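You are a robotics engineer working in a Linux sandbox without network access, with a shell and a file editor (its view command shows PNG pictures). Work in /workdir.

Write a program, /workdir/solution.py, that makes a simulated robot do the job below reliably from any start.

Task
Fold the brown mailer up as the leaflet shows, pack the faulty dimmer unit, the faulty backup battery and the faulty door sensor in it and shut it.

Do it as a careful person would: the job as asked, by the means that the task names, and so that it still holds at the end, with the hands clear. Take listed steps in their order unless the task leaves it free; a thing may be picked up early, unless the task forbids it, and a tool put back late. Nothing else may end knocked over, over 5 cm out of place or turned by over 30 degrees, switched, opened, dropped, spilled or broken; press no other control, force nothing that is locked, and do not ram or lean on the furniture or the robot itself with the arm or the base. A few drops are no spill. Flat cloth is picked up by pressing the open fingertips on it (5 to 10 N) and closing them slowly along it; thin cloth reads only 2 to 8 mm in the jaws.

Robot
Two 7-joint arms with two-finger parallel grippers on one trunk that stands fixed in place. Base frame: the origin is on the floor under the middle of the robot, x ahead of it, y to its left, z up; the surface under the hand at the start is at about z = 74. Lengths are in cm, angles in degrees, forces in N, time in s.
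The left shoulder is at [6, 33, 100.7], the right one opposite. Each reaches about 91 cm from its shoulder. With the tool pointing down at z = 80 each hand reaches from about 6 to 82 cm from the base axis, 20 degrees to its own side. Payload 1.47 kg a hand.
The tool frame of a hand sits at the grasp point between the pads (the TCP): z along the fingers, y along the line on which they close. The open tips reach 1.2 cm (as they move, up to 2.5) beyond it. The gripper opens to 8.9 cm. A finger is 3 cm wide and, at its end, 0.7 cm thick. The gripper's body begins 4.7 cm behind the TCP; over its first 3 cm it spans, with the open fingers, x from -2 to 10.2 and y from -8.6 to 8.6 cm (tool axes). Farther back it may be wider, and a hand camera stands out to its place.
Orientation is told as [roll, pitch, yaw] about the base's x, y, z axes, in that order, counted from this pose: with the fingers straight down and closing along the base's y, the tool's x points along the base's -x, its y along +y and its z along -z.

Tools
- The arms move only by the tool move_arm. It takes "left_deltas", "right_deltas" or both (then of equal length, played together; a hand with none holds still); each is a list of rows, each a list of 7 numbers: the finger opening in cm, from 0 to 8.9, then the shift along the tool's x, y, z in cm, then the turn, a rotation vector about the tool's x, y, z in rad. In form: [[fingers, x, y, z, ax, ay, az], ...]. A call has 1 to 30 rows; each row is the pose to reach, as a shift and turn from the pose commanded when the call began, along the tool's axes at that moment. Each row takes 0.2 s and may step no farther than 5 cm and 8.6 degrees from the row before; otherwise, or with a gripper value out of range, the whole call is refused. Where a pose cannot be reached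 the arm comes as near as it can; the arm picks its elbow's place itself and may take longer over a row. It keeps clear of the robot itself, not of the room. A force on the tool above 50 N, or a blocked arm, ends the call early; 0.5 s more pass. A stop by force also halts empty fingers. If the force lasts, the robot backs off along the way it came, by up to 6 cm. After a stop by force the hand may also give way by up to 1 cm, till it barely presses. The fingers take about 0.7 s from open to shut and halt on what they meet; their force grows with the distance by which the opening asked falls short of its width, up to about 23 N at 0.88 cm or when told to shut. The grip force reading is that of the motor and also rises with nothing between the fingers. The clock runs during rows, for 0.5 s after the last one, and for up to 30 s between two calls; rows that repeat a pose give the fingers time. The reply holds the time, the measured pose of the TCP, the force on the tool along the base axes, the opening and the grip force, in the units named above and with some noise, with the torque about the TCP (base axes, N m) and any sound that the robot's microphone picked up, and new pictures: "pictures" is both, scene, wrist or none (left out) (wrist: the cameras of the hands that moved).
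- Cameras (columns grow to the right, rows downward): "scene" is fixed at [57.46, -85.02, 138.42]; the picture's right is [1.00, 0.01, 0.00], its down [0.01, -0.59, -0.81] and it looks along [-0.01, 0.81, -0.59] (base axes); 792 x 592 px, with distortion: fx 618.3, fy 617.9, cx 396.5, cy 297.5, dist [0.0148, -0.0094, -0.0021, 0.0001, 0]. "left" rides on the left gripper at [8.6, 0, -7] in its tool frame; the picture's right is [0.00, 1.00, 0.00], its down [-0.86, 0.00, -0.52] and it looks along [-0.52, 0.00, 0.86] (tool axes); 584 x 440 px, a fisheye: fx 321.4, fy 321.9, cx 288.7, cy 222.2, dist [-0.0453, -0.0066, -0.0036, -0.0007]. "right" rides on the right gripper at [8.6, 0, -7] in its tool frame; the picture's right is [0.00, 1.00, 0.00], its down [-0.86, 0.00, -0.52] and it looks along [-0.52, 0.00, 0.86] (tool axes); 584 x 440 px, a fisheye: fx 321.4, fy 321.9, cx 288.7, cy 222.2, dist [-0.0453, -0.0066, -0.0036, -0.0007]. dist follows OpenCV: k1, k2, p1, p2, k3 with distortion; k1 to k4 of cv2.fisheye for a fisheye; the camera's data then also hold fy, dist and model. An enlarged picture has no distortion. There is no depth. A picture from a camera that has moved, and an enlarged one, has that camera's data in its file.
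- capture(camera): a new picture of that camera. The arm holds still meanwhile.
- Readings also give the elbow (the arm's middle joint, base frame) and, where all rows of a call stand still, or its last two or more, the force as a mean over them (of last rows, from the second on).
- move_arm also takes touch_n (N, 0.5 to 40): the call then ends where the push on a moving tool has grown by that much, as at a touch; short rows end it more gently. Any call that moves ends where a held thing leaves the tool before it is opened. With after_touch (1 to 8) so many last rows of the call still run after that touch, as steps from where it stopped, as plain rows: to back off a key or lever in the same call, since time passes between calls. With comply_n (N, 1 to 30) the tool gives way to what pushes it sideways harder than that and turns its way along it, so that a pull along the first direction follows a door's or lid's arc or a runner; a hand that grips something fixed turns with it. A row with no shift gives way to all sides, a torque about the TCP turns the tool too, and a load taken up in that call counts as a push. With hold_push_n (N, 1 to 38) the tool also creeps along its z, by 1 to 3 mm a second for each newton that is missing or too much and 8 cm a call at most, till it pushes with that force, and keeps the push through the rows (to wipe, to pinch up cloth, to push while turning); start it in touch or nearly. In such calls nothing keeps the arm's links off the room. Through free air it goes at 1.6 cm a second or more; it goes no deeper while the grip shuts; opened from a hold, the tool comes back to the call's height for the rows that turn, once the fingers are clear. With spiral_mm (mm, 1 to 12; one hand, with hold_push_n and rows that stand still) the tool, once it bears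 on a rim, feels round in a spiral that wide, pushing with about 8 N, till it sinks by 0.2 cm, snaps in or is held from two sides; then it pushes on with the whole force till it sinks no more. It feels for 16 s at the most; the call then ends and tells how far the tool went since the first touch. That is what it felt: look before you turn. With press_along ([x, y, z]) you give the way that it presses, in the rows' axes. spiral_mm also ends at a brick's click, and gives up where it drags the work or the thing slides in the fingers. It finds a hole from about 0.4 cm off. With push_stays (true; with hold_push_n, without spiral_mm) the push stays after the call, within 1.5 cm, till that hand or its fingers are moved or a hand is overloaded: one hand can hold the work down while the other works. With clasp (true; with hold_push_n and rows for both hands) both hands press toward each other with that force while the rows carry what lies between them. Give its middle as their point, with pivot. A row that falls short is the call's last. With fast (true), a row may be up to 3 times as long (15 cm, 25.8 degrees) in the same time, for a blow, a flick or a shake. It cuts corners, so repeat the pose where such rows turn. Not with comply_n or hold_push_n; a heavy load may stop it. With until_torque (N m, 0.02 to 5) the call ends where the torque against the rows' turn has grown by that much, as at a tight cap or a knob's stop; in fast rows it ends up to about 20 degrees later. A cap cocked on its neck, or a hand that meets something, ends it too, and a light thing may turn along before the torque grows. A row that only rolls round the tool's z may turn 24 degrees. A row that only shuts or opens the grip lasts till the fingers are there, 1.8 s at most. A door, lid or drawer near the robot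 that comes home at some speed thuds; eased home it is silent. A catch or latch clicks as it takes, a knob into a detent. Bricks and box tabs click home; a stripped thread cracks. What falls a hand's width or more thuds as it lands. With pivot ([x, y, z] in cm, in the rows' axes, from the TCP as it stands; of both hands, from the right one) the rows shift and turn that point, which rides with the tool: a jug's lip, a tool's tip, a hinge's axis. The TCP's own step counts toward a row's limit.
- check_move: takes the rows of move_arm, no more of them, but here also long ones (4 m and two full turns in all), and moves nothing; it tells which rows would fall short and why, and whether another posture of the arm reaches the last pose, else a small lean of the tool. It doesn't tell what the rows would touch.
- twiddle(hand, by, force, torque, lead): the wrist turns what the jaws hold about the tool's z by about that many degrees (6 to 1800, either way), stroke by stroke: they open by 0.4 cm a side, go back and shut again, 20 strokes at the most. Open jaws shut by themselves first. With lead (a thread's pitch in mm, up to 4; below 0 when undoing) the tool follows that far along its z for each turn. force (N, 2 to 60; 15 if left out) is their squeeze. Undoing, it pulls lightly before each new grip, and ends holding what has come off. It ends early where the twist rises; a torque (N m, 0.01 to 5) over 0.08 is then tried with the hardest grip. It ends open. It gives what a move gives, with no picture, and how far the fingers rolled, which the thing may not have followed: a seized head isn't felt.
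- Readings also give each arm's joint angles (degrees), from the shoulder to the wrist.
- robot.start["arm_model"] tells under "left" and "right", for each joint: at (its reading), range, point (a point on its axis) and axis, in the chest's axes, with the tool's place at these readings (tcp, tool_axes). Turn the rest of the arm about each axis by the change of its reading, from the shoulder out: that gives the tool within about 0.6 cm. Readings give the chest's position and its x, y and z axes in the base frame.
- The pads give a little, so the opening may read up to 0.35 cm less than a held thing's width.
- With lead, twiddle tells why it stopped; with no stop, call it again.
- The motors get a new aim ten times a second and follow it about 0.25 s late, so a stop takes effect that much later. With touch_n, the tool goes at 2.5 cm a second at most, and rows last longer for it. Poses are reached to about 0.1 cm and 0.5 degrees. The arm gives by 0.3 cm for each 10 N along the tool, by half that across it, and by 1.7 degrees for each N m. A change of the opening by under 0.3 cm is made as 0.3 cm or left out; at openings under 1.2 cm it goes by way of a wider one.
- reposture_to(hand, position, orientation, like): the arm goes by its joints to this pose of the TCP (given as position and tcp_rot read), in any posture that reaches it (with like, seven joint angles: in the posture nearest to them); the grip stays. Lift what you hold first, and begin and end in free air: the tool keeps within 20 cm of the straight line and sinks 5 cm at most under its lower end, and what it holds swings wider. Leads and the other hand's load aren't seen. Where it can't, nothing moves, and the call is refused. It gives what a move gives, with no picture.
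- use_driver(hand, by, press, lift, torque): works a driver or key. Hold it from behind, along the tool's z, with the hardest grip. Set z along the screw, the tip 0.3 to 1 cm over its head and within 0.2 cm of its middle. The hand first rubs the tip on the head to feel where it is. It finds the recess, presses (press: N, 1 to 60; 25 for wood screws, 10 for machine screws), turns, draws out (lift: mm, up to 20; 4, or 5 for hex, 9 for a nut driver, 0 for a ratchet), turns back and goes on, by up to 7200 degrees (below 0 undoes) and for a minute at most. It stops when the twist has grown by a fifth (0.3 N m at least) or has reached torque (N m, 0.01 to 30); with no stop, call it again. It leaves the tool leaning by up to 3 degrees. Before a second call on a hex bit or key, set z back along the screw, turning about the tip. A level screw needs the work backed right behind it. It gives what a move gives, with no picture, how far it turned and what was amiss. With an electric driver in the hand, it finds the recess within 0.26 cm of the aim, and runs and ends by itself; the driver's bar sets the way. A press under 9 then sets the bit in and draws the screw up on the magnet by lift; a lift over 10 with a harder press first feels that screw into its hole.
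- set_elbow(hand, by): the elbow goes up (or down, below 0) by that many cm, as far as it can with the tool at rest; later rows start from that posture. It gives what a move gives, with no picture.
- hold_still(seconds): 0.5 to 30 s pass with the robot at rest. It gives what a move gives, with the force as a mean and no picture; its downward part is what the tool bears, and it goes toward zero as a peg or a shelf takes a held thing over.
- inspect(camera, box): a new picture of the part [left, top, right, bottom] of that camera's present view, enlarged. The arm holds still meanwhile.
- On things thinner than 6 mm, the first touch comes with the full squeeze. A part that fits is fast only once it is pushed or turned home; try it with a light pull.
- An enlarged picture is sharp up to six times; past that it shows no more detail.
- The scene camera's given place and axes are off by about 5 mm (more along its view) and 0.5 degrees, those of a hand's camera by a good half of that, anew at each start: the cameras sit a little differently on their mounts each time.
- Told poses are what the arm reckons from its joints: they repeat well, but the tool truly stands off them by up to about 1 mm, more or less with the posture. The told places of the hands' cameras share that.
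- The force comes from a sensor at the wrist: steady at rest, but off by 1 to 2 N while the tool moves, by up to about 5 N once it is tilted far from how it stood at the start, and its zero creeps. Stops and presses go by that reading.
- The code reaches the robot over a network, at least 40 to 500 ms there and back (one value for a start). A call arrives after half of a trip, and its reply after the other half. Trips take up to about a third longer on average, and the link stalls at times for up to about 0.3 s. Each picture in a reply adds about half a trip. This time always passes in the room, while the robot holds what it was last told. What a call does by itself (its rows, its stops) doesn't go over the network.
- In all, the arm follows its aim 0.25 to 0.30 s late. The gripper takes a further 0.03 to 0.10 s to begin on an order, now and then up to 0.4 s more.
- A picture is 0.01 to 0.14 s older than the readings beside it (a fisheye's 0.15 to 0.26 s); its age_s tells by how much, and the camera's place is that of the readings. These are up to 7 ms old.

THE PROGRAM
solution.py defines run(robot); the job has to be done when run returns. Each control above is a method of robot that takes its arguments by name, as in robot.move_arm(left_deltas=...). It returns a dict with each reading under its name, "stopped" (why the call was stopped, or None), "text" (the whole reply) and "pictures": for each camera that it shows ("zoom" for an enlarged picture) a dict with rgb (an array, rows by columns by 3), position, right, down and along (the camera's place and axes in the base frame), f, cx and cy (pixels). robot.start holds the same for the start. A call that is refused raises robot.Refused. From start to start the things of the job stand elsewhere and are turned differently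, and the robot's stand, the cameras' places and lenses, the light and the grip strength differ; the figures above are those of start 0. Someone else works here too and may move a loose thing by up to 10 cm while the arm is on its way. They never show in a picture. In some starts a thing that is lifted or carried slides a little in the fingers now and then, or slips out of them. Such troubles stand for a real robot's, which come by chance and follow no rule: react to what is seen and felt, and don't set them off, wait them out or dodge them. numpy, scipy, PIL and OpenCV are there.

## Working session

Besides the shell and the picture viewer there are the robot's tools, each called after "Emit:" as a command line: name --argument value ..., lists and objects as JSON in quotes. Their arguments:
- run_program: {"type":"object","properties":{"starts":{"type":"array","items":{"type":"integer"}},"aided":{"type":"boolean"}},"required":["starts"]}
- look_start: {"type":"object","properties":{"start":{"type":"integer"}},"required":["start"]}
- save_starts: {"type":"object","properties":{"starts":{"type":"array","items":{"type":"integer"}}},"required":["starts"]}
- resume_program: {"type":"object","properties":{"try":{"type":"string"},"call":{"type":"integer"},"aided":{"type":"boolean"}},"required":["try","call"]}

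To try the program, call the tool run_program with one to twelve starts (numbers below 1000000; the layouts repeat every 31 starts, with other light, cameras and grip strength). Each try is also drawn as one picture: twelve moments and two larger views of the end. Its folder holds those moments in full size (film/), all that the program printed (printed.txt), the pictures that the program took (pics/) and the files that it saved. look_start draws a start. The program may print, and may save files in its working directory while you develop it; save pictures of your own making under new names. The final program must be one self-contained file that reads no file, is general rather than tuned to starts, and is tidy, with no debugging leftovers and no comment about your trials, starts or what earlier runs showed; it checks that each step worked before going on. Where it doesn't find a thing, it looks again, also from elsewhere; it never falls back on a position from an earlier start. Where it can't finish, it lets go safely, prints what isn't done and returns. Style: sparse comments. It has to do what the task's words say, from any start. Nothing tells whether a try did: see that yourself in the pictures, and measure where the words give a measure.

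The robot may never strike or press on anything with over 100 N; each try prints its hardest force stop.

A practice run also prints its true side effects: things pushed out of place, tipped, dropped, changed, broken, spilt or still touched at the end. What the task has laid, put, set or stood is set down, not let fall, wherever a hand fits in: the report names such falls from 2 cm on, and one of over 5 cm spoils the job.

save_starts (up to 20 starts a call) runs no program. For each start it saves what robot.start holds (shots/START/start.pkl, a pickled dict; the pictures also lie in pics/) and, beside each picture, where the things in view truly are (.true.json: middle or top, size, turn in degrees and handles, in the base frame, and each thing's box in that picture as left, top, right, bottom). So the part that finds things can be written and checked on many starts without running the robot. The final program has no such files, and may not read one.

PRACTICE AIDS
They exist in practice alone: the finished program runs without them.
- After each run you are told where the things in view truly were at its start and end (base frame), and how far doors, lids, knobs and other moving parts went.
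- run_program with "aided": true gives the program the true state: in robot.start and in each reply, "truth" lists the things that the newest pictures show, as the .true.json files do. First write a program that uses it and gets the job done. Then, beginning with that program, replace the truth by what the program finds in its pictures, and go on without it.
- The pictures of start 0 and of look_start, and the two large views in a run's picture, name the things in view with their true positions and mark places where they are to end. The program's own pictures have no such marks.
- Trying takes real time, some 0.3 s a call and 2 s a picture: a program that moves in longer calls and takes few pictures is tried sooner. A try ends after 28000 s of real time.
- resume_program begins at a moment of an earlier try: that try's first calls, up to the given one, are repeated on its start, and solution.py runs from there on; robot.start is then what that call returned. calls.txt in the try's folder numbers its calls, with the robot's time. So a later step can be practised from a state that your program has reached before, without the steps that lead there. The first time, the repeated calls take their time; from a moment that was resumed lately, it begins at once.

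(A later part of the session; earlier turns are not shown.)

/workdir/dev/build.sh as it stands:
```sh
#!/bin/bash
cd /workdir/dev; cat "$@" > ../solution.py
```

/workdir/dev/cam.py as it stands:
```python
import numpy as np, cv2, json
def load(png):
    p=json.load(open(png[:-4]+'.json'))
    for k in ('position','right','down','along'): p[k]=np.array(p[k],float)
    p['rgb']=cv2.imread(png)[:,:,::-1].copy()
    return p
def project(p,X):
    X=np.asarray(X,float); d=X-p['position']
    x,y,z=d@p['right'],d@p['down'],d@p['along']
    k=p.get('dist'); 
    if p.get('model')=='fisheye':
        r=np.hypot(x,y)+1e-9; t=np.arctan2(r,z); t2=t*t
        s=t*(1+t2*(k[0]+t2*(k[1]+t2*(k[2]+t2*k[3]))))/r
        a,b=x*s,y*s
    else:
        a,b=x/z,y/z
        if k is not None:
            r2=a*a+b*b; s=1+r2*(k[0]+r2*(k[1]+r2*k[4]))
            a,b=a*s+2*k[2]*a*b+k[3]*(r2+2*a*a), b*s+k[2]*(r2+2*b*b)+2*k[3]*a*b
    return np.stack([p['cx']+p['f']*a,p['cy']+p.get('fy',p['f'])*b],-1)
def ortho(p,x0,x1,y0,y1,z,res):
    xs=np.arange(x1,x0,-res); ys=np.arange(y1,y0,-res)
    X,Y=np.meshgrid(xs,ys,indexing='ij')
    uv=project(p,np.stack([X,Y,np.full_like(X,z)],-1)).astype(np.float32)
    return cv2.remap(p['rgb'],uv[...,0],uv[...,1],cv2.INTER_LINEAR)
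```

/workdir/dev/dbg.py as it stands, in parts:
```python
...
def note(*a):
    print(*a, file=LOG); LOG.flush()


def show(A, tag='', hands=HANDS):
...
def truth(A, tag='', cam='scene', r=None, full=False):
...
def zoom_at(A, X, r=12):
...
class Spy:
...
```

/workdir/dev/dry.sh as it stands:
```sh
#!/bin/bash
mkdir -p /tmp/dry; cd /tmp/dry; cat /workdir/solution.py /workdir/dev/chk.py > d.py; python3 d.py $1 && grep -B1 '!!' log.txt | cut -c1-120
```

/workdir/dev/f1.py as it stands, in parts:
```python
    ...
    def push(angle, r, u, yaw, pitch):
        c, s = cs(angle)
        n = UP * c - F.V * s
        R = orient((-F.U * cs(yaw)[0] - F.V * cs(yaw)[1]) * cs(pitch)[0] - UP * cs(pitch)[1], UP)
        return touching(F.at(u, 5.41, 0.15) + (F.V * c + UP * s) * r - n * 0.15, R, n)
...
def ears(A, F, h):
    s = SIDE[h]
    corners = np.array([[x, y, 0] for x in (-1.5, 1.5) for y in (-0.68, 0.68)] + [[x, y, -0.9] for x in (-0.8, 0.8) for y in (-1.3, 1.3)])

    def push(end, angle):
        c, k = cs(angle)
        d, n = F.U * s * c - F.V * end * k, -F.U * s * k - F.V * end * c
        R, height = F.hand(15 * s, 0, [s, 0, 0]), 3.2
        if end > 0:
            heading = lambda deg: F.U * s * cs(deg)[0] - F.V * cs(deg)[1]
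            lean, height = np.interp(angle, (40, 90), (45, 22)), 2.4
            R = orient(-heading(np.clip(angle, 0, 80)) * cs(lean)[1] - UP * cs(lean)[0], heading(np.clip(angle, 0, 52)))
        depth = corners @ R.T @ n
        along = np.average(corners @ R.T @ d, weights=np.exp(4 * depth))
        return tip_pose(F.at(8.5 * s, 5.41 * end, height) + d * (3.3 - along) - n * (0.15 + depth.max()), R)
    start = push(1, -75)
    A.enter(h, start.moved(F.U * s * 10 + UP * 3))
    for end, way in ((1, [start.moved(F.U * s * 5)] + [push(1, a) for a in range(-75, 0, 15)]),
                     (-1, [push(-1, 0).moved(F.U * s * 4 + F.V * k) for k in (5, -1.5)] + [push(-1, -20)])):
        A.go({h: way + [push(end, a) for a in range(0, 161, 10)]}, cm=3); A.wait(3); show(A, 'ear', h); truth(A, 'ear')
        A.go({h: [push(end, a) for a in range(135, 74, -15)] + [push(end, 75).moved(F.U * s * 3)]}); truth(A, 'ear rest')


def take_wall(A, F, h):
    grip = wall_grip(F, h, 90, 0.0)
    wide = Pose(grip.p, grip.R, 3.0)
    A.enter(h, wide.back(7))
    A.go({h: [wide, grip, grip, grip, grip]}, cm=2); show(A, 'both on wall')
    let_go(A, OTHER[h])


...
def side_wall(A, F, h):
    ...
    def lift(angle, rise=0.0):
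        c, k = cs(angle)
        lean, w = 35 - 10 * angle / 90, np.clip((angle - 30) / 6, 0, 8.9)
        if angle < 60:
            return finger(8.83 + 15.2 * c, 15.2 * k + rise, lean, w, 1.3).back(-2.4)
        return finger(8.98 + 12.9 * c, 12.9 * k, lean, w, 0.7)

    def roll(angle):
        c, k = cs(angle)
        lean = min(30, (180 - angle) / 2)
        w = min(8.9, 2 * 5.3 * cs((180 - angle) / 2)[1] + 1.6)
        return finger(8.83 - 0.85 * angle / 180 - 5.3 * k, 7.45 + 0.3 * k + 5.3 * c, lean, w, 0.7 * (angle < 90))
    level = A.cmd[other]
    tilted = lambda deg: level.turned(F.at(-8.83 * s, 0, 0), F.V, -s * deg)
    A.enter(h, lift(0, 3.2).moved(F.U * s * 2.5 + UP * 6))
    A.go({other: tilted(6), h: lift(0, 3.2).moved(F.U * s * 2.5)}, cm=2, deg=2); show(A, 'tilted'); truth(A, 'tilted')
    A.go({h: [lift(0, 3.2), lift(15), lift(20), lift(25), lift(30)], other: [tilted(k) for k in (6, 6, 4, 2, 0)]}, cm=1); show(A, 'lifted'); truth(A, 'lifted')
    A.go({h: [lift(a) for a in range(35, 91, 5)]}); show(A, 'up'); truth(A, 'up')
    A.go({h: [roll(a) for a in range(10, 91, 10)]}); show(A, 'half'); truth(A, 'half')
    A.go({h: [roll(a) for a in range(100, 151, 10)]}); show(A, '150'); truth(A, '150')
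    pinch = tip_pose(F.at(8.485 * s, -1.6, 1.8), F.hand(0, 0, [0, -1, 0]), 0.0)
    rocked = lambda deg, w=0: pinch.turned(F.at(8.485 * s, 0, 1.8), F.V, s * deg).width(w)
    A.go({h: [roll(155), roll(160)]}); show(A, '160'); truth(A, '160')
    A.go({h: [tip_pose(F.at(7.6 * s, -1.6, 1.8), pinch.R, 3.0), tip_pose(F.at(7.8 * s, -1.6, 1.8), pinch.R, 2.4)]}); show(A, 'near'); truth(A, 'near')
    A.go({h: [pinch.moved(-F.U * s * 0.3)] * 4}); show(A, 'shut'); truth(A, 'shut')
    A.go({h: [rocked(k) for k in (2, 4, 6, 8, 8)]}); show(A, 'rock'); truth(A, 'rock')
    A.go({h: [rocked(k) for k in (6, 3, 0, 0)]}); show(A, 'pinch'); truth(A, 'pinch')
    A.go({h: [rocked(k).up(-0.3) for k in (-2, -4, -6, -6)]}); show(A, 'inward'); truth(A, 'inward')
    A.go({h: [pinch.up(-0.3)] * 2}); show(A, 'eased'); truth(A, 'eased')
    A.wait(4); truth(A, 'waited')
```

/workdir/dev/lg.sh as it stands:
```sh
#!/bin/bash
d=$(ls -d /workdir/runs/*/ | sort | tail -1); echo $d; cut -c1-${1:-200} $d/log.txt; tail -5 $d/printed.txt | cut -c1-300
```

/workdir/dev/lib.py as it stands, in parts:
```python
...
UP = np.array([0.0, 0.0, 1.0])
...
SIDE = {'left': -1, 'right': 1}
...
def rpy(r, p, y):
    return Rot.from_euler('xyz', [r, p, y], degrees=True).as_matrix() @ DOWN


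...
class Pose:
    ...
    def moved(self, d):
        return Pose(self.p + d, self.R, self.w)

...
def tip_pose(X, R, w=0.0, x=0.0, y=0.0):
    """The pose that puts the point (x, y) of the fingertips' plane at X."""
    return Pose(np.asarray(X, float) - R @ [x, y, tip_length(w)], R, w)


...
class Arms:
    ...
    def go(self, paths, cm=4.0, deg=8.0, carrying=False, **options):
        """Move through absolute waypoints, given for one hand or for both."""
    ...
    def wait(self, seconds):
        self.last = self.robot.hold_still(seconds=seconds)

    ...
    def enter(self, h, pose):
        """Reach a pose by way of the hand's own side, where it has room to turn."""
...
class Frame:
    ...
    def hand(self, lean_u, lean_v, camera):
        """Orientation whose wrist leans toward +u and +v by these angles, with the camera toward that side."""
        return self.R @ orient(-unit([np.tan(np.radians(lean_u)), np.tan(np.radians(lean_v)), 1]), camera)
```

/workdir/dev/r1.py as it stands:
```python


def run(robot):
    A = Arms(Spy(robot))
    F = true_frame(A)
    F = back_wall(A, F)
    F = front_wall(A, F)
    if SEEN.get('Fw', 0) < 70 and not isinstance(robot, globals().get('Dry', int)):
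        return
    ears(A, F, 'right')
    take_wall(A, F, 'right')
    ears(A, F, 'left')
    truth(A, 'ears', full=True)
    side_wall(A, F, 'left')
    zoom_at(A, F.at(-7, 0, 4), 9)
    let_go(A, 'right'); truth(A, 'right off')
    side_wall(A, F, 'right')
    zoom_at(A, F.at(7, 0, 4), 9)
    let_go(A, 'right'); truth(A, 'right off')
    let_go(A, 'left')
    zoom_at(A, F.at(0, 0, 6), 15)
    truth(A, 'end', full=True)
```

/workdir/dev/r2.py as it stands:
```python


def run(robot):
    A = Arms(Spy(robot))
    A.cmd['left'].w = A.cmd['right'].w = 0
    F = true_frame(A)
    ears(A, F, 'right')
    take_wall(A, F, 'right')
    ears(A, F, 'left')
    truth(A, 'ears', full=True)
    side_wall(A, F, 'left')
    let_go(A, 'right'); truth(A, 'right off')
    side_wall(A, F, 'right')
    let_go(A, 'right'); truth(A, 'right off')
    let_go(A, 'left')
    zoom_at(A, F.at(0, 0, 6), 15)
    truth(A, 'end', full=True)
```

```bash
cd /workdir && dev/lg.sh 150
```

```text
/workdir/runs/021_start261/
   T  box [51.1, 5.8, 74.2] -92 Bw=91 Fw=89 LBe=-39 LFe=1 RBe=-39
[6] ear t=127.6 | R w0.00
   T ear box [51.2, 6.1, 74.2] -92 Bw=80 RBe=146 Rwt=1
   T ear rest box [51.1, 6.0, 74.2] -92 RBe=83 Riw=1
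[11] ear t=139.6 | R w0.00
   T ear box [51.1, 6.0, 74.2] -92 LBe=-34 RFe=155
   T ear rest box [51.1, 6.0, 74.2] -92 RFe=88
[18] both on wall t=153.7 | L w0.32 | R w0.32
[24] ear t=174.0 | L w0.00
   T ear box [51.2, 5.9, 74.5] -92 tilt 2 Bw=83 LBe=-56 LFe=-1 LlidW=15 RFe=87 Row=2
   T ear rest box [51.3, 5.8, 74.3] -92 tilt 1 Fw=88 Row=1
[29] ear t=186.3 | L w0.00
   T ear box [51.2, 5.8, 74.3] -92 tilt 1 LFe=160
   T ear rest box [51.2, 5.8, 74.3] -92 tilt 1 LFe=92
   T ears box [51.2, 5.8, 74.3] -92 tilt 1 Bw=84 Fw=88 LBe=-56 LFe=92 LlidW=15 RBe=83 RFe=87
[37] tilted t=200.0 | L w0.00 | R w0.32
   T tilted box [51.2, 5.7, 75.2] -92 tilt 6 Row=6
[39] lifted t=202.8 | L w0.00 | R w0.29
   T lifted box [51.2, 5.9, 74.3] -92 tilt 1 Liw=9 Low=20 Lwt=10 Row=1
[41] up t=205.9 | L w8.87 | R w0.29
   T up box [51.2, 5.8, 74.3] -92 tilt 1 Bw=80 Liw=5 Low=86 Lwt=5
[43] half t=208.5 | L w8.87 | R w0.29
   T half box [51.2, 5.8, 74.3] -92 tilt 1 Liw=10 Low=90 Lwt=80
[45] 150 t=210.4 | L w4.41 | R w0.29
   T 150 box [51.2, 5.8, 74.3] -92 tilt 1 LBe=-57 Liw=51 Low=89 Lwt=99
[47] 160 t=211.5 | L w3.51 | R w0.29
   T 160 box [51.2, 5.9, 74.3] -92 tilt 1 LFe=90 Liw=61
[49] near t=212.9 | L F-1,-2,3 w2.73 | R w0.29
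   T near box [51.2, 5.8, 74.2] -92 tilt 1 Liw=64
[51] shut t=214.4 | L F-2,-2,4 w2.12 | R F1,3,-2 w0.29
   T shut box [51.2, 5.9, 74.2] -92 Bw=82 Fw=89 LBe=-58 Liw=85 Lwt=83
[53] rock t=216.2 | L e0.2 2d F-1,-2,4 w1.19 | R F-0,3,3 w0.32
   T rock box [51.3, 5.9, 74.4] -92 tilt 1 Bw=83 Liw=110 Lwt=70
[55] pinch t=217.7 | L F-2,1,3 w0.96 | R w0.32
   T pinch box [51.2, 5.8, 74.3] -92 tilt 1 Liw=101 Lwt=79
     # 57 move_arm heard: click, click
[57] inward t=219.3 | L e0.4 1d F-1,4,7 w1.25 | R e0.3 0d F1,-3,-2 w0.29
   T inward box [51.2, 5.7, 74.2] -92 Low=90
[59] eased t=221.0 | L e0.3 0d F-1,1,7 w0.93 | R w0.29
   T eased box [51.2, 5.8, 74.2] -92 LBe=-60
   T waited box [51.2, 5.8, 74.2] -92 
   T right off box [51.2, 5.8, 74.2] -92 
[68] tilted t=240.6 | L e0.3 1d F-1,-0,6 w0.93 | R w0.00
   T tilted box [51.3, 5.8, 75.0] -92 tilt 5 LBe=-61
[70] lifted t=243.4 | L e0.3 0d F0,1,6 w0.93 | R w0.00
   T lifted box [51.3, 5.8, 74.2] -92 LBe=-62 Riw=10 Row=20 Rwt=10
[72] up t=246.5 | L e0.3 0d F0,1,6 w0.93 | R w8.87
   T up box [51.3, 5.8, 74.2] -92 (Bw?) RFe=89 Riw=5 Row=87 Rwt=6
[74] half t=249.1 | L e0.3 0d F0,1,6 w0.93 | R w8.87
   T half box [51.3, 5.8, 74.2] -92 (Bw?) RBe=90 Riw=10 Row=90 Rwt=79
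[76] 150 t=251.0 | L e0.3 0d F0,0,6 w0.93 | R w4.35
   T 150 box [51.3, 5.8, 74.2] -92 (Bw?) Riw=61 Row=89 Rwt=88
[78] 160 t=253.0 | L e0.3 0d F0,0,6 w0.93 | R w3.48
   T 160 box [51.3, 5.8, 74.1] -92 (Bw?) Riw=71
[80] near t=254.3 | L e0.3 0d F0,0,6 w0.93 | R w2.41
   T near box [51.3, 5.8, 74.1] -92 (Bw?) LBe=-63 Riw=79 Rwt=87
[82] shut t=255.9 | L e0.3 0d F-0,2,7 w0.93 | R F-1,-4,4 w0.93
   T shut box [51.3, 5.9, 74.1] -92 (Bw?) Riw=110 Row=90 Rwt=70
[84] rock t=257.6 | L e0.3 0d F-1,-2,6 w0.93 | R e0.2 2d F-0,4,2 w1.33
   T rock box [51.2, 5.7, 74.2] -92 (Bw?) Riw=111 Rwt=69
[86] pinch t=259.2 | L e0.3 0d F-1,-1,6 w0.93 | R w0.93
   T pinch box [51.3, 5.7, 74.1] -92 (Bw?) Riw=101 Rwt=79
     # 88 move_arm heard: click, click
[88] inward t=260.7 | L e0.3 0d F-0,2,7 w0.93 | R e0.2 1d F-2,-7,6 w1.19
   T inward box [51.3, 5.9, 74.2] -92 (Bw?) LBe=-66
[90] eased t=261.9 | L e0.3 0d F-0,2,7 w0.93 | R F0,-1,4 w0.96
   T eased box [51.3, 5.9, 74.1] -92 (Bw?) LBe=-68 Liw=100
   T waited box [51.3, 5.9, 74.1] -92 (Bw?) LBe=-70
   T right off box [51.3, 5.9, 74.1] -92 (Bw?) Riw=100
   T end box [51.3, 5.9, 74.1] -92 (Bw?) LFe=90 Liw=100 LlidW=16 Low=90 Lwt=80 RBe=90 RFe=90 Riw=100 Row=90 Rwt=79
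```

```bash
cd /workdir && python3 - <<'E'
s=open('dev/f1.py').read()
s=s.replace("d * (3.3 - along)","d * (np.interp(angle, (40, 90), (3.9, 3.3)) - along)")
s=s.replace("start = push(1, -75)","start = push(1, 0).moved(F.V * 6.5)")
s=s.replace("[start.moved(F.U * s * 5)] + [push(1, a) for a in range(-75, 0, 15)]","[start]")
s=s.replace("    A.wait(4); truth(A, 'waited')\n","")
for t in ("tilted","lifted","up","half","150","160","near","shut","rock","pinch","eased"):
    s=s.replace(f"; show(A, '{t}'); truth(A, '{t}')","")
open('dev/f1.py','w').write(s)
E
dev/build.sh lib.py dbg.py f1.py r1.py; dev/dry.sh; dev/build.sh lib.py dbg.py f1.py r2.py
```

```text
(no output)
```

Emit:
resume_program --try "020_start261" --call 61 --aided true

```text
start 261: the program ran to its end; ended at 261 s after 73 calls; force stops 0; side effects: returns box right inner is still touched; returns box left side is still touched; returns box left inner is still touched; picture: runs/022_start261/film.png
truly, at the start (base frame, cm): brown mailer middle [52.3, 3.9, 74.1], turned -90.0 degrees; faulty dimmer unit middle [59.7, 32.6, 74.9], turned -98.0 degrees; brown mailer inside top [52.7, 3.9, 74.3], turned -90.0 degrees; faulty backup battery middle [68.5, 33.3, 74.8], turned 136.0 degrees; faulty door sensor middle [63.1, -23.9, 74.8], turned -87.0 degrees; brown mailer left inner wall middle [52.4, 24.3, 74.1], turned to 0.0 degrees (shut 90.0, open 0.0); brown mailer left wall top middle [52.4, 20.4, 74.1], turned to 0.0 degrees (shut 90.0, open 0.0); brown mailer right front ear middle [43.3, -6.9, 74.1], turned to -0.0 degrees (shut 90.0, open 0.0); brown mailer right inner wall middle [52.2, -16.5, 74.1], turned to 0.0 degrees (shut 90.0, open 0.0); brown mailer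 right wall top middle [52.2, -12.6, 74.1], turned to 0.0 degrees (shut 90.0, open 0.0); brown mailer left outer wall middle [52.4, 16.4, 74.1], turned to -0.0 degrees (shut 90.0, open 0.0); brown mailer left back ear middle [61.3, 14.7, 74.1], turned to 0.0 degrees (shut 90.0, open 0.0); brown mailer right outer wall middle [52.2, -8.6, 74.1], turned to -0.0 degrees (shut 90.0, open 0.0); brown mailer left lid wing middle [70.3, 14.2, 74.1], turned to 0.0 degrees (shut 90.0, open 0.0); brown mailer left front ear middle [43.5, 14.8, 74.1], turned to -0.0 degrees (shut 90.0, open 0.0); brown mailer front wall middle [43.3, 3.9, 74.1], turned to -0.0 degrees (shut 90.0, open 0.0)
truly, at the end (base frame, cm): brown mailer middle [50.6, 8.7, 77.8], turned -95.0 degrees; faulty dimmer unit middle [60.6, 32.6, 74.9], turned -89.0 degrees; brown mailer inside top [51.0, 8.6, 77.9], turned -95.0 degrees; faulty backup battery middle [68.5, 33.3, 74.8], turned 136.0 degrees; faulty door sensor middle [63.1, -23.9, 74.8], turned -87.0 degrees; brown mailer left inner wall middle [51.4, 12.7, 84.8], turned to 95.6 degrees (shut 90.0, open 0.0); brown mailer left outer wall middle [51.5, 15.6, 84.5], turned to 87.9 degrees (shut 90.0, open 0.0); brown mailer left wall top middle [51.7, 14.1, 88.0], turned to 47.4 degrees (shut 90.0, open 0.0); brown mailer left front ear middle [47.1, 15.3, 85.1], turned to 88.6 degrees (shut 90.0, open 0.0); brown mailer right inner wall middle [50.3, -2.8, 81.3], turned to 67.0 degrees (shut 90.0, open 0.0); brown mailer left back ear middle [55.0, 15.0, 84.2], turned to 89.0 degrees (shut 90.0, open 0.0); brown mailer right wall top middle [50.0, -5.7, 78.9], turned to 43.6 degrees (shut 90.0, open 0.0); brown mailer right front ear middle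 [45.8, -0.5, 78.8], turned to 89.0 degrees (shut 90.0, open 0.0); brown mailer right lid wing middle [57.6, -5.9, 84.9], turned to 0.4 degrees (shut 90.0, open 0.0); brown mailer right back ear middle [53.7, -1.1, 77.8], turned to 82.9 degrees (shut 90.0, open 0.0); brown mailer right outer wall middle [50.0, -2.6, 76.6], turned to 55.2 degrees (shut 90.0, open 0.0)
truly, parts that move: brown mailer left inner wall turns from 90 (shut) to 0 (open) degrees: 0 at the start, 0 to 118.3 on the way, 95.6 at the end; brown mailer left wall top turns from 90 (shut) to 0 (open) degrees: 0 at the start, -0.5 to 68.6 on the way, 47.4 at the end; brown mailer right front ear turns from 90 (shut) to 0 (open) degrees: -0 at the start, -1.4 to 156.3 on the way, 89 at the end; brown mailer right inner wall turns from 90 (shut) to 0 (open) degrees: 0 at the start, 0 to 113.9 on the way, 67 at the end; brown mailer right wall top turns from 90 (shut) to 0 (open) degrees: 0 at the start, 0 to 77.6 on the way, 43.6 at the end; brown mailer left outer wall turns from 90 (shut) to 0 (open) degrees: -0 at the start, -0 to 90.3 on the way, 87.9 at the end; brown mailer left back ear turns from 90 (shut) to 0 (open) degrees: 0 at the start, -38.8 to 153.9 on the way, 89 at the end; brown mailer right outer wall turns from 90 (shut) to 0 (open) degrees: -0 at the start, -0.1 to 90.3 on the way, 55.2 at the end
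```

```bash
cd /workdir && dev/lg.sh 150; tail -4 runs/022*/calls.txt
```

```text
/workdir/runs/022_start261/
   T  box [51.1, 5.8, 74.2] -92 Bw=91 Fw=89 LBe=-39 LFe=1 RBe=-39
[6] ear t=125.5 | R w0.00
   T ear box [51.2, 6.1, 74.2] -92 Bw=81 RBe=147
   T ear rest box [51.1, 6.0, 74.2] -92 RBe=83 RFe=-1
[11] ear t=137.7 | R w0.00
   T ear box [51.1, 6.0, 74.2] -92 RFe=156
   T ear rest box [51.1, 6.0, 74.2] -92 RFe=89
[18] both on wall t=154.9 | L w0.29 | R w0.32
[24] ear t=176.5 | L w0.00
   T ear box [51.2, 6.1, 74.2] -92 tilt 1 Bw=79 LBe=154
   T ear rest box [51.1, 6.2, 74.2] -92 tilt 1 (Bw?) LBe=89 LFe=-1
[29] ear t=188.6 | L w0.00
   T ear box [51.1, 6.1, 74.2] -92 tilt 1 Bw=80 LFe=157
   T ear rest box [51.1, 6.1, 74.2] -92 tilt 1 (Bw?) LFe=90
   T ears box [51.1, 6.1, 74.2] -92 tilt 1 (Bw?) Fw=89 LBe=89 LFe=90 RBe=83 RFe=89
[47] inward t=219.7 | L e0.4 1d F1,8,6 w1.25 | R e0.4 0d F-1,-6,2 w0.29
   T inward box [51.1, 5.8, 74.1] -92 Bw=81 LBe=90 Liw=116 Low=90 Lwt=64
   T right off box [51.0, 5.7, 74.1] -92 Liw=118 Lwt=62
[65] inward t=253.4 | L F-1,4,5 w0.93 | R e0.4 2d F-1,-7,6 w1.19
   T inward box [50.9, 5.8, 74.2] -92 Fw=87 RBe=90 RFe=90 Row=90 Rwt=72
   T right off box [50.9, 5.6, 74.2] -92 (Bw?) RBe=83 Riw=64 Rwt=42
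   T end box [50.6, 8.7, 77.8] -95 tilt 22 (Bw?) LBe=89 LFe=89 Liw=96 Low=88 Lwt=47 RBe=83 RFe=89 Riw=67 Row=55 Rwt=44
131 260.3 s move_arm
132 260.4 s capture
133 260.5 s inspect
134 260.6 s capture
```

```bash
cd /workdir && python3 - <<'E'
s=open('dev/f1.py').read()
s=s.replace("lean, height = np.interp(angle, (40, 90), (45, 22)), 2.4","lean, height = np.interp(angle, (40, 90), (45, 22)), np.interp(angle, (60, 160), (2.5, 1.3))")
s=s.replace('''

def take_wall''','''

def nudge_back(A, F, h):
    s = SIDE[h]
    at = lambda u, v: tip_pose(F.at(u * s, v, 13.0), F.hand(45 * s, 0, [s, 0, 0]))
    A.go({h: [at(21, -4), at(21, 11.5), at(12, 11.5)]}); truth(A, 'before')
    A.go({h: at(12, 6.2)}, cm=1.0); A.wait(4); show(A, 'nudge', h); truth(A, 'nudge', h)
    A.go({h: [at(12, 9), at(21, 9)]}); truth(A, 'after', h)


def take_wall''')
open('dev/f1.py','w').write(s)
for f in ('r1','r2'):
    s=open(f'dev/{f}.py').read()
    s=s.replace("    truth(A, 'ears', full=True)","    nudge_back(A, F, 'left')\n    truth(A, 'ears', full=True)")
    open(f'dev/{f}.py','w').write(s)
s=open('dev/f1.py').read()
s=s.replace("    A.go({h: [roll(155), roll(160)]})","    A.go({h: [roll(155), roll(160)]}); truth(A, '160', other)")
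s=s.replace("    A.go({h: [lift(a) for a in range(35, 91, 5)]})","    A.go({h: [lift(a) for a in range(35, 91, 5)]}); truth(A, 'up', other)")
open('dev/f1.py','w').write(s)
E
dev/build.sh lib.py dbg.py f1.py r1.py; dev/dry.sh; dev/build.sh lib.py dbg.py f1.py r2.py
```

```text
   T ear rest  (Bw?) 
   !! reach 52 (1.4, 'left', 7, [-21.0, 91.0, 123.0, 31.0, 105.0, -94.0, -76.0])
```

Emit:
resume_program --try "020_start261" --call 61 --aided true

```text
start 261: the program ran to its end; ended at 269 s after 84 calls; force stops 0; side effects: none; picture: runs/023_start261/film.png
truly, at the start (base frame, cm): brown mailer middle [52.3, 3.9, 74.1], turned -90.0 degrees; faulty dimmer unit middle [59.7, 32.6, 74.9], turned -98.0 degrees; brown mailer inside top [52.7, 3.9, 74.3], turned -90.0 degrees; faulty backup battery middle [68.5, 33.3, 74.8], turned 136.0 degrees; faulty door sensor middle [63.1, -23.9, 74.8], turned -87.0 degrees; brown mailer left inner wall middle [52.4, 24.3, 74.1], turned to 0.0 degrees (shut 90.0, open 0.0); brown mailer left wall top middle [52.4, 20.4, 74.1], turned to 0.0 degrees (shut 90.0, open 0.0); brown mailer right front ear middle [43.3, -6.9, 74.1], turned to -0.0 degrees (shut 90.0, open 0.0); brown mailer right inner wall middle [52.2, -16.5, 74.1], turned to 0.0 degrees (shut 90.0, open 0.0); brown mailer right wall top middle [52.2, -12.6, 74.1], turned to 0.0 degrees (shut 90.0, open 0.0); brown mailer left outer wall middle [52.4, 16.4, 74.1], turned to -0.0 degrees (shut 90.0, open 0.0); brown mailer left back ear middle [61.3, 14.7, 74.1], turned to 0.0 degrees (shut 90.0, open 0.0); brown mailer right outer wall middle [52.2, -8.6, 74.1], turned to -0.0 degrees (shut 90.0, open 0.0); brown mailer left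 lid wing middle [70.3, 14.2, 74.1], turned to 0.0 degrees (shut 90.0, open 0.0); brown mailer left front ear middle [43.5, 14.8, 74.1], turned to -0.0 degrees (shut 90.0, open 0.0); brown mailer front wall middle [43.3, 3.9, 74.1], turned to -0.0 degrees (shut 90.0, open 0.0)
truly, at the end (base frame, cm): brown mailer middle [51.3, 5.8, 74.1], turned -92.0 degrees; faulty dimmer unit middle [60.6, 32.6, 74.9], turned -89.0 degrees; brown mailer inside top [51.7, 5.8, 74.3], turned -92.0 degrees; faulty backup battery middle [68.5, 33.3, 74.8], turned 136.0 degrees; faulty door sensor middle [63.1, -23.9, 74.8], turned -87.0 degrees; brown mailer right wall top middle [51.0, -2.7, 81.5], turned to 80.7 degrees (shut 90.0, open 0.0); brown mailer left wall top middle [51.6, 14.3, 81.5], turned to 79.7 degrees (shut 90.0, open 0.0); brown mailer right lid wing middle [56.5, -4.8, 86.6], turned to 0.4 degrees (shut 90.0, open 0.0); brown mailer left lid wing middle [57.3, 16.0, 86.6], turned to -0.7 degrees (shut 90.0, open 0.0); brown mailer left inner wall middle [51.6, 14.0, 78.0], turned to 99.6 degrees (shut 90.0, open 0.0); brown mailer right inner wall middle [51.0, -2.3, 78.0], turned to 98.6 degrees (shut 90.0, open 0.0); brown mailer right outer wall middle [51.0, -3.0, 77.8], turned to 89.7 degrees (shut 90.0, open 0.0); brown mailer left outer wall middle [51.6, 14.7, 77.8], turned to 89.7 degrees (shut 90.0, open 0.0); brown mailer left front ear middle [48.5, 14.4, 77.7], turned to 89.5 degrees (shut 90.0, open 0.0); brown mailer right front ear middle [48.0, -2.6, 77.7], turned to 89.5 degrees (shut 90.0, open 0.0); brown mailer left back ear middle [54.6, 14.2, 77.7], turned to 89.5 degrees (shut 90.0, open 0.0)
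truly, parts that move: brown mailer left inner wall turns from 90 (shut) to 0 (open) degrees: 0 at the start, 0 to 110.5 on the way, 99.6 at the end; brown mailer left wall top turns from 90 (shut) to 0 (open) degrees: 0 at the start, -0.5 to 91.9 on the way, 79.7 at the end; brown mailer right front ear turns from 90 (shut) to 0 (open) degrees: -0 at the start, -1.2 to 158.1 on the way, 89.5 at the end; brown mailer right inner wall turns from 90 (shut) to 0 (open) degrees: 0 at the start, 0 to 102.3 on the way, 98.6 at the end; brown mailer right wall top turns from 90 (shut) to 0 (open) degrees: 0 at the start, 0 to 98.1 on the way, 80.7 at the end; brown mailer left outer wall turns from 90 (shut) to 0 (open) degrees: -0 at the start, -0 to 90.3 on the way, 89.7 at the end; brown mailer left back ear turns from 90 (shut) to 0 (open) degrees: 0 at the start, -38.8 to 151.7 on the way, 89.5 at the end; brown mailer right outer wall turns from 90 (shut) to 0 (open) degrees: -0 at the start, -0 to 90.3 on the way, 89.7 at the end
```

```bash
cd /workdir && dev/lg.sh 150; tail -2 runs/023*/calls.txt
```

```text
/workdir/runs/023_start261/
   T  box [51.1, 5.8, 74.2] -92 Bw=91 Fw=89 LBe=-39 LFe=1 RBe=-39
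[6] ear t=125.3 | R w0.00
   T ear box [51.2, 5.9, 74.2] -92 Bw=84 RBe=151
   T ear rest box [51.1, 5.8, 74.2] -92 RBe=86 RFe=-1
[11] ear t=138.2 | R w0.00
   T ear box [51.1, 5.8, 74.2] -92 RFe=158
   T ear rest box [51.1, 5.8, 74.2] -92 RFe=90
[18] both on wall t=153.7 | L w0.32 | R w0.32
[24] ear t=174.3 | L w0.00
   T ear box [51.3, 5.7, 74.2] -93 Bw=83 LBe=152 LFe=-1
   T ear rest box [51.3, 5.8, 74.2] -92 LBe=88
[29] ear t=186.5 | L w0.00
   T ear box [51.2, 5.8, 74.2] -92 LFe=160
   T ear rest box [51.3, 5.8, 74.2] -92 LFe=92
     # 33 move_arm left hand out of reach, approached as far as the arm can: row 8 (row 8: joint 6 at its end (1 is at the should
   T before box [51.3, 5.8, 74.2] -92 
[36] nudge t=198.6 | L e9.1 0d w0.00
   T nudge box [51.3, 5.8, 74.2] -92 
   T after box [51.3, 5.8, 74.2] -92 
   T ears box [51.3, 5.8, 74.2] -92 Bw=84 Fw=89 LBe=88 LFe=92 RBe=86 RFe=90
     # 41 move_arm left hand out of reach, approached as far as the arm can: row 1 (row 1: joint 6 at its end (1 is at the should
   T up box [51.2, 5.8, 74.2] -92 LBe=89 Liw=5 Low=87 Lwt=5
   T 160 box [51.3, 5.9, 74.2] -92 tilt 1 LFe=89 Liw=66 Low=89 Lwt=92
     # 56 move_arm heard: click, click
[56] inward t=228.4 | L e0.3 1d F-1,5,8 w1.19 | R e0.3 0d w0.32
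   T inward box [51.3, 5.7, 74.1] -92 LBe=90 Liw=101 Low=90 Lwt=80
   T right off box [51.3, 5.7, 74.1] -92 Bw=88
   T up box [51.3, 5.7, 74.2] -92 (Bw?) Riw=5 Row=87 Rwt=6
   T 160 box [51.3, 5.6, 74.1] -92 (Bw?) RBe=89 Riw=58 Row=89 Rwt=98
     # 75 move_arm heard: click, click
[76] inward t=261.8 | L e0.3 0d F0,3,6 w0.93 | R e0.4 1d F-2,-6,7 w1.19
   T inward box [51.3, 5.9, 74.1] -92 Bw=89 Riw=100 Row=90 Rwt=81
   T right off box [51.3, 5.8, 74.1] -92 (Bw?) Riw=99
   T end box [51.3, 5.8, 74.1] -92 (Bw?) LFe=90 Liw=100 Low=90 Lwt=80 RBe=90 RFe=90 Riw=99 Row=90 Rwt=81
144 269.0 s inspect
145 269.1 s capture
```

```bash
cd /workdir
cat > dev/r3.py <<'E'


def run(robot):
    A = Arms(Spy(robot))
    X = np.array([50.0, -25, 92])
    R = rpy(0, 0, -90)
    A.enter('right', Pose(X, R, 0))
    for w in (0, 4.6, 8.9):
        A.go({'right': [Pose(X, R, w)] * 4})
        zoom_at(A, X + UP * 4, 10)
        note(A.last['right_position'], A.last['right_tcp_rot'], A.last['right_width'])
E
dev/build.sh lib.py dbg.py f1.py r3.py; ls v | head -40; ls runs/00[3-9]*/pics | grep -c zoom.png
```

```text
a.png
leaf.png
m.png
m0.png
m1.png
m2.png
o.png
23
```

Emit:
resume_program --try "023_start261" --call 145 --aided true

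```text
start 261: the program ran to its end; ended at 280 s after 9 calls; force stops 0; side effects: none; picture: runs/024_start261/film.png
truly, at the start (base frame, cm): brown mailer middle [52.3, 3.9, 74.1], turned -90.0 degrees; faulty dimmer unit middle [59.7, 32.6, 74.9], turned -98.0 degrees; brown mailer inside top [52.7, 3.9, 74.3], turned -90.0 degrees; faulty backup battery middle [68.5, 33.3, 74.8], turned 136.0 degrees; faulty door sensor middle [63.1, -23.9, 74.8], turned -87.0 degrees; brown mailer left inner wall middle [52.4, 24.3, 74.1], turned to 0.0 degrees (shut 90.0, open 0.0); brown mailer left wall top middle [52.4, 20.4, 74.1], turned to 0.0 degrees (shut 90.0, open 0.0); brown mailer right front ear middle [43.3, -6.9, 74.1], turned to -0.0 degrees (shut 90.0, open 0.0); brown mailer right inner wall middle [52.2, -16.5, 74.1], turned to 0.0 degrees (shut 90.0, open 0.0); brown mailer right wall top middle [52.2, -12.6, 74.1], turned to 0.0 degrees (shut 90.0, open 0.0); brown mailer left outer wall middle [52.4, 16.4, 74.1], turned to -0.0 degrees (shut 90.0, open 0.0); brown mailer left back ear middle [61.3, 14.7, 74.1], turned to 0.0 degrees (shut 90.0, open 0.0); brown mailer right outer wall middle [52.2, -8.6, 74.1], turned to -0.0 degrees (shut 90.0, open 0.0); brown mailer left lid wing middle [70.3, 14.2, 74.1], turned to 0.0 degrees (shut 90.0, open 0.0); brown mailer left front ear middle [43.5, 14.8, 74.1], turned to -0.0 degrees (shut 90.0, open 0.0); brown mailer front wall middle [43.3, 3.9, 74.1], turned to -0.0 degrees (shut 90.0, open 0.0)
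truly, at the end (base frame, cm): brown mailer middle [50.1, 1.0, 74.1], turned -80.0 degrees; faulty dimmer unit middle [60.6, 32.6, 74.9], turned -89.0 degrees; brown mailer inside top [50.5, 1.1, 74.3], turned -80.0 degrees; faulty backup battery middle [68.5, 33.3, 74.8], turned 136.0 degrees; faulty door sensor middle [63.1, -23.9, 74.8], turned -87.0 degrees; brown mailer left inner wall middle [48.2, 11.4, 81.8], turned to 72.4 degrees (shut 90.0, open 0.0); brown mailer left wall top middle [47.6, 14.6, 79.9], turned to 34.6 degrees (shut 90.0, open 0.0); brown mailer left lid wing middle [57.8, 13.0, 85.9], turned to -0.7 degrees (shut 90.0, open 0.0); brown mailer left back ear middle [52.8, 11.0, 78.2], turned to 69.4 degrees (shut 90.0, open 0.0); brown mailer left outer wall middle [48.1, 12.1, 76.9], turned to 47.9 degrees (shut 90.0, open 0.0); brown mailer left front ear middle [42.9, 8.8, 78.4], turned to 79.1 degrees (shut 90.0, open 0.0); brown mailer lid middle [59.6, 2.8, 85.9], turned to -0.1 degrees (shut 90.0, open 0.0); brown mailer right inner wall middle [52.8, -13.6, 81.2], turned to 55.1 degrees (shut 90.0, open 0.0); brown mailer back wall middle [56.6, 2.2, 77.6], turned to 69.9 degrees (shut 90.0, open 0.0); brown mailer tuck flap middle [62.5, 3.3, 93.9], turned to -0.0 degrees (shut 90.0, open 0.0); brown mailer front wall middle [42.6, -0.4, 77.0], turned to 51.7 degrees (shut 90.0, open 0.0)
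truly, parts that move: brown mailer left inner wall turns from 90 (shut) to 0 (open) degrees: 0 at the start, 0 to 121.8 on the way, 72.4 at the end; brown mailer left wall top turns from 90 (shut) to 0 (open) degrees: 0 at the start, -0.5 to 68.2 on the way, 34.6 at the end; brown mailer right front ear turns from 90 (shut) to 0 (open) degrees: -0 at the start, -1.2 to 158.1 on the way, 89.4 at the end; brown mailer right inner wall turns from 90 (shut) to 0 (open) degrees: 0 at the start, 0 to 120.7 on the way, 55.1 at the end; brown mailer right wall top turns from 90 (shut) to 0 (open) degrees: 0 at the start, 0 to 60.3 on the way, 26.1 at the end; brown mailer left outer wall turns from 90 (shut) to 0 (open) degrees: -0 at the start, -0 to 90.4 on the way, 47.9 at the end; brown mailer left back ear turns from 90 (shut) to 0 (open) degrees: 0 at the start, -38.8 to 105.1 on the way, 69.4 at the end; brown mailer right outer wall turns from 90 (shut) to 0 (open) degrees: -0 at the start, -0 to 90.4 on the way, 47.5 at the end
```

```bash
cd /workdir && dev/lg.sh; cat > /tmp/sil.py <<'E'
import sys,glob; sys.path.insert(0,'/workdir/dev')
from cam import *
d=sorted(glob.glob('/workdir/runs/*/'))[-1]
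outs=[]
for f in sorted(glob.glob(d+'pics/*zoom.png')):
    p=load(f)
    xs=np.arange(50-10,50+10,0.04); zs=np.arange(92+12,92-4,-0.04)
    X,Z=np.meshgrid(xs,zs)
    uv=project(p,np.stack([X,np.full_like(X,-25.0),Z],-1)).astype(np.float32)
    im=cv2.remap(p['rgb'],uv[...,0],uv[...,1],cv2.INTER_LINEAR)
    im=np.clip(im*1.5,0,255).astype(np.uint8)
    for k in range(0,21,1): im[:,min(499,k*25)]=im[:,min(499,k*25)]*0.6+np.array([100,0,0])*(k%5==0)
    for k in range(0,17,1): im[min(399,k*25)]=im[min(399,k*25)]*0.6+np.array([100,0,0])*((k-12)%5==0)
    outs.append(im)
cv2.imwrite('/workdir/v/a.png',np.hstack(outs)[:,:,::-1])
E
python3 /tmp/sil.py
```

```text
/workdir/runs/024_start261/
[49.88, -25.04, 92.01] [0.1, -0.2, -89.7] 0.0
[49.88, -25.05, 92.01] [0.1, -0.2, -89.7] 4.61
[49.88, -25.05, 92.01] [0.1, -0.2, -89.7] 8.87
```

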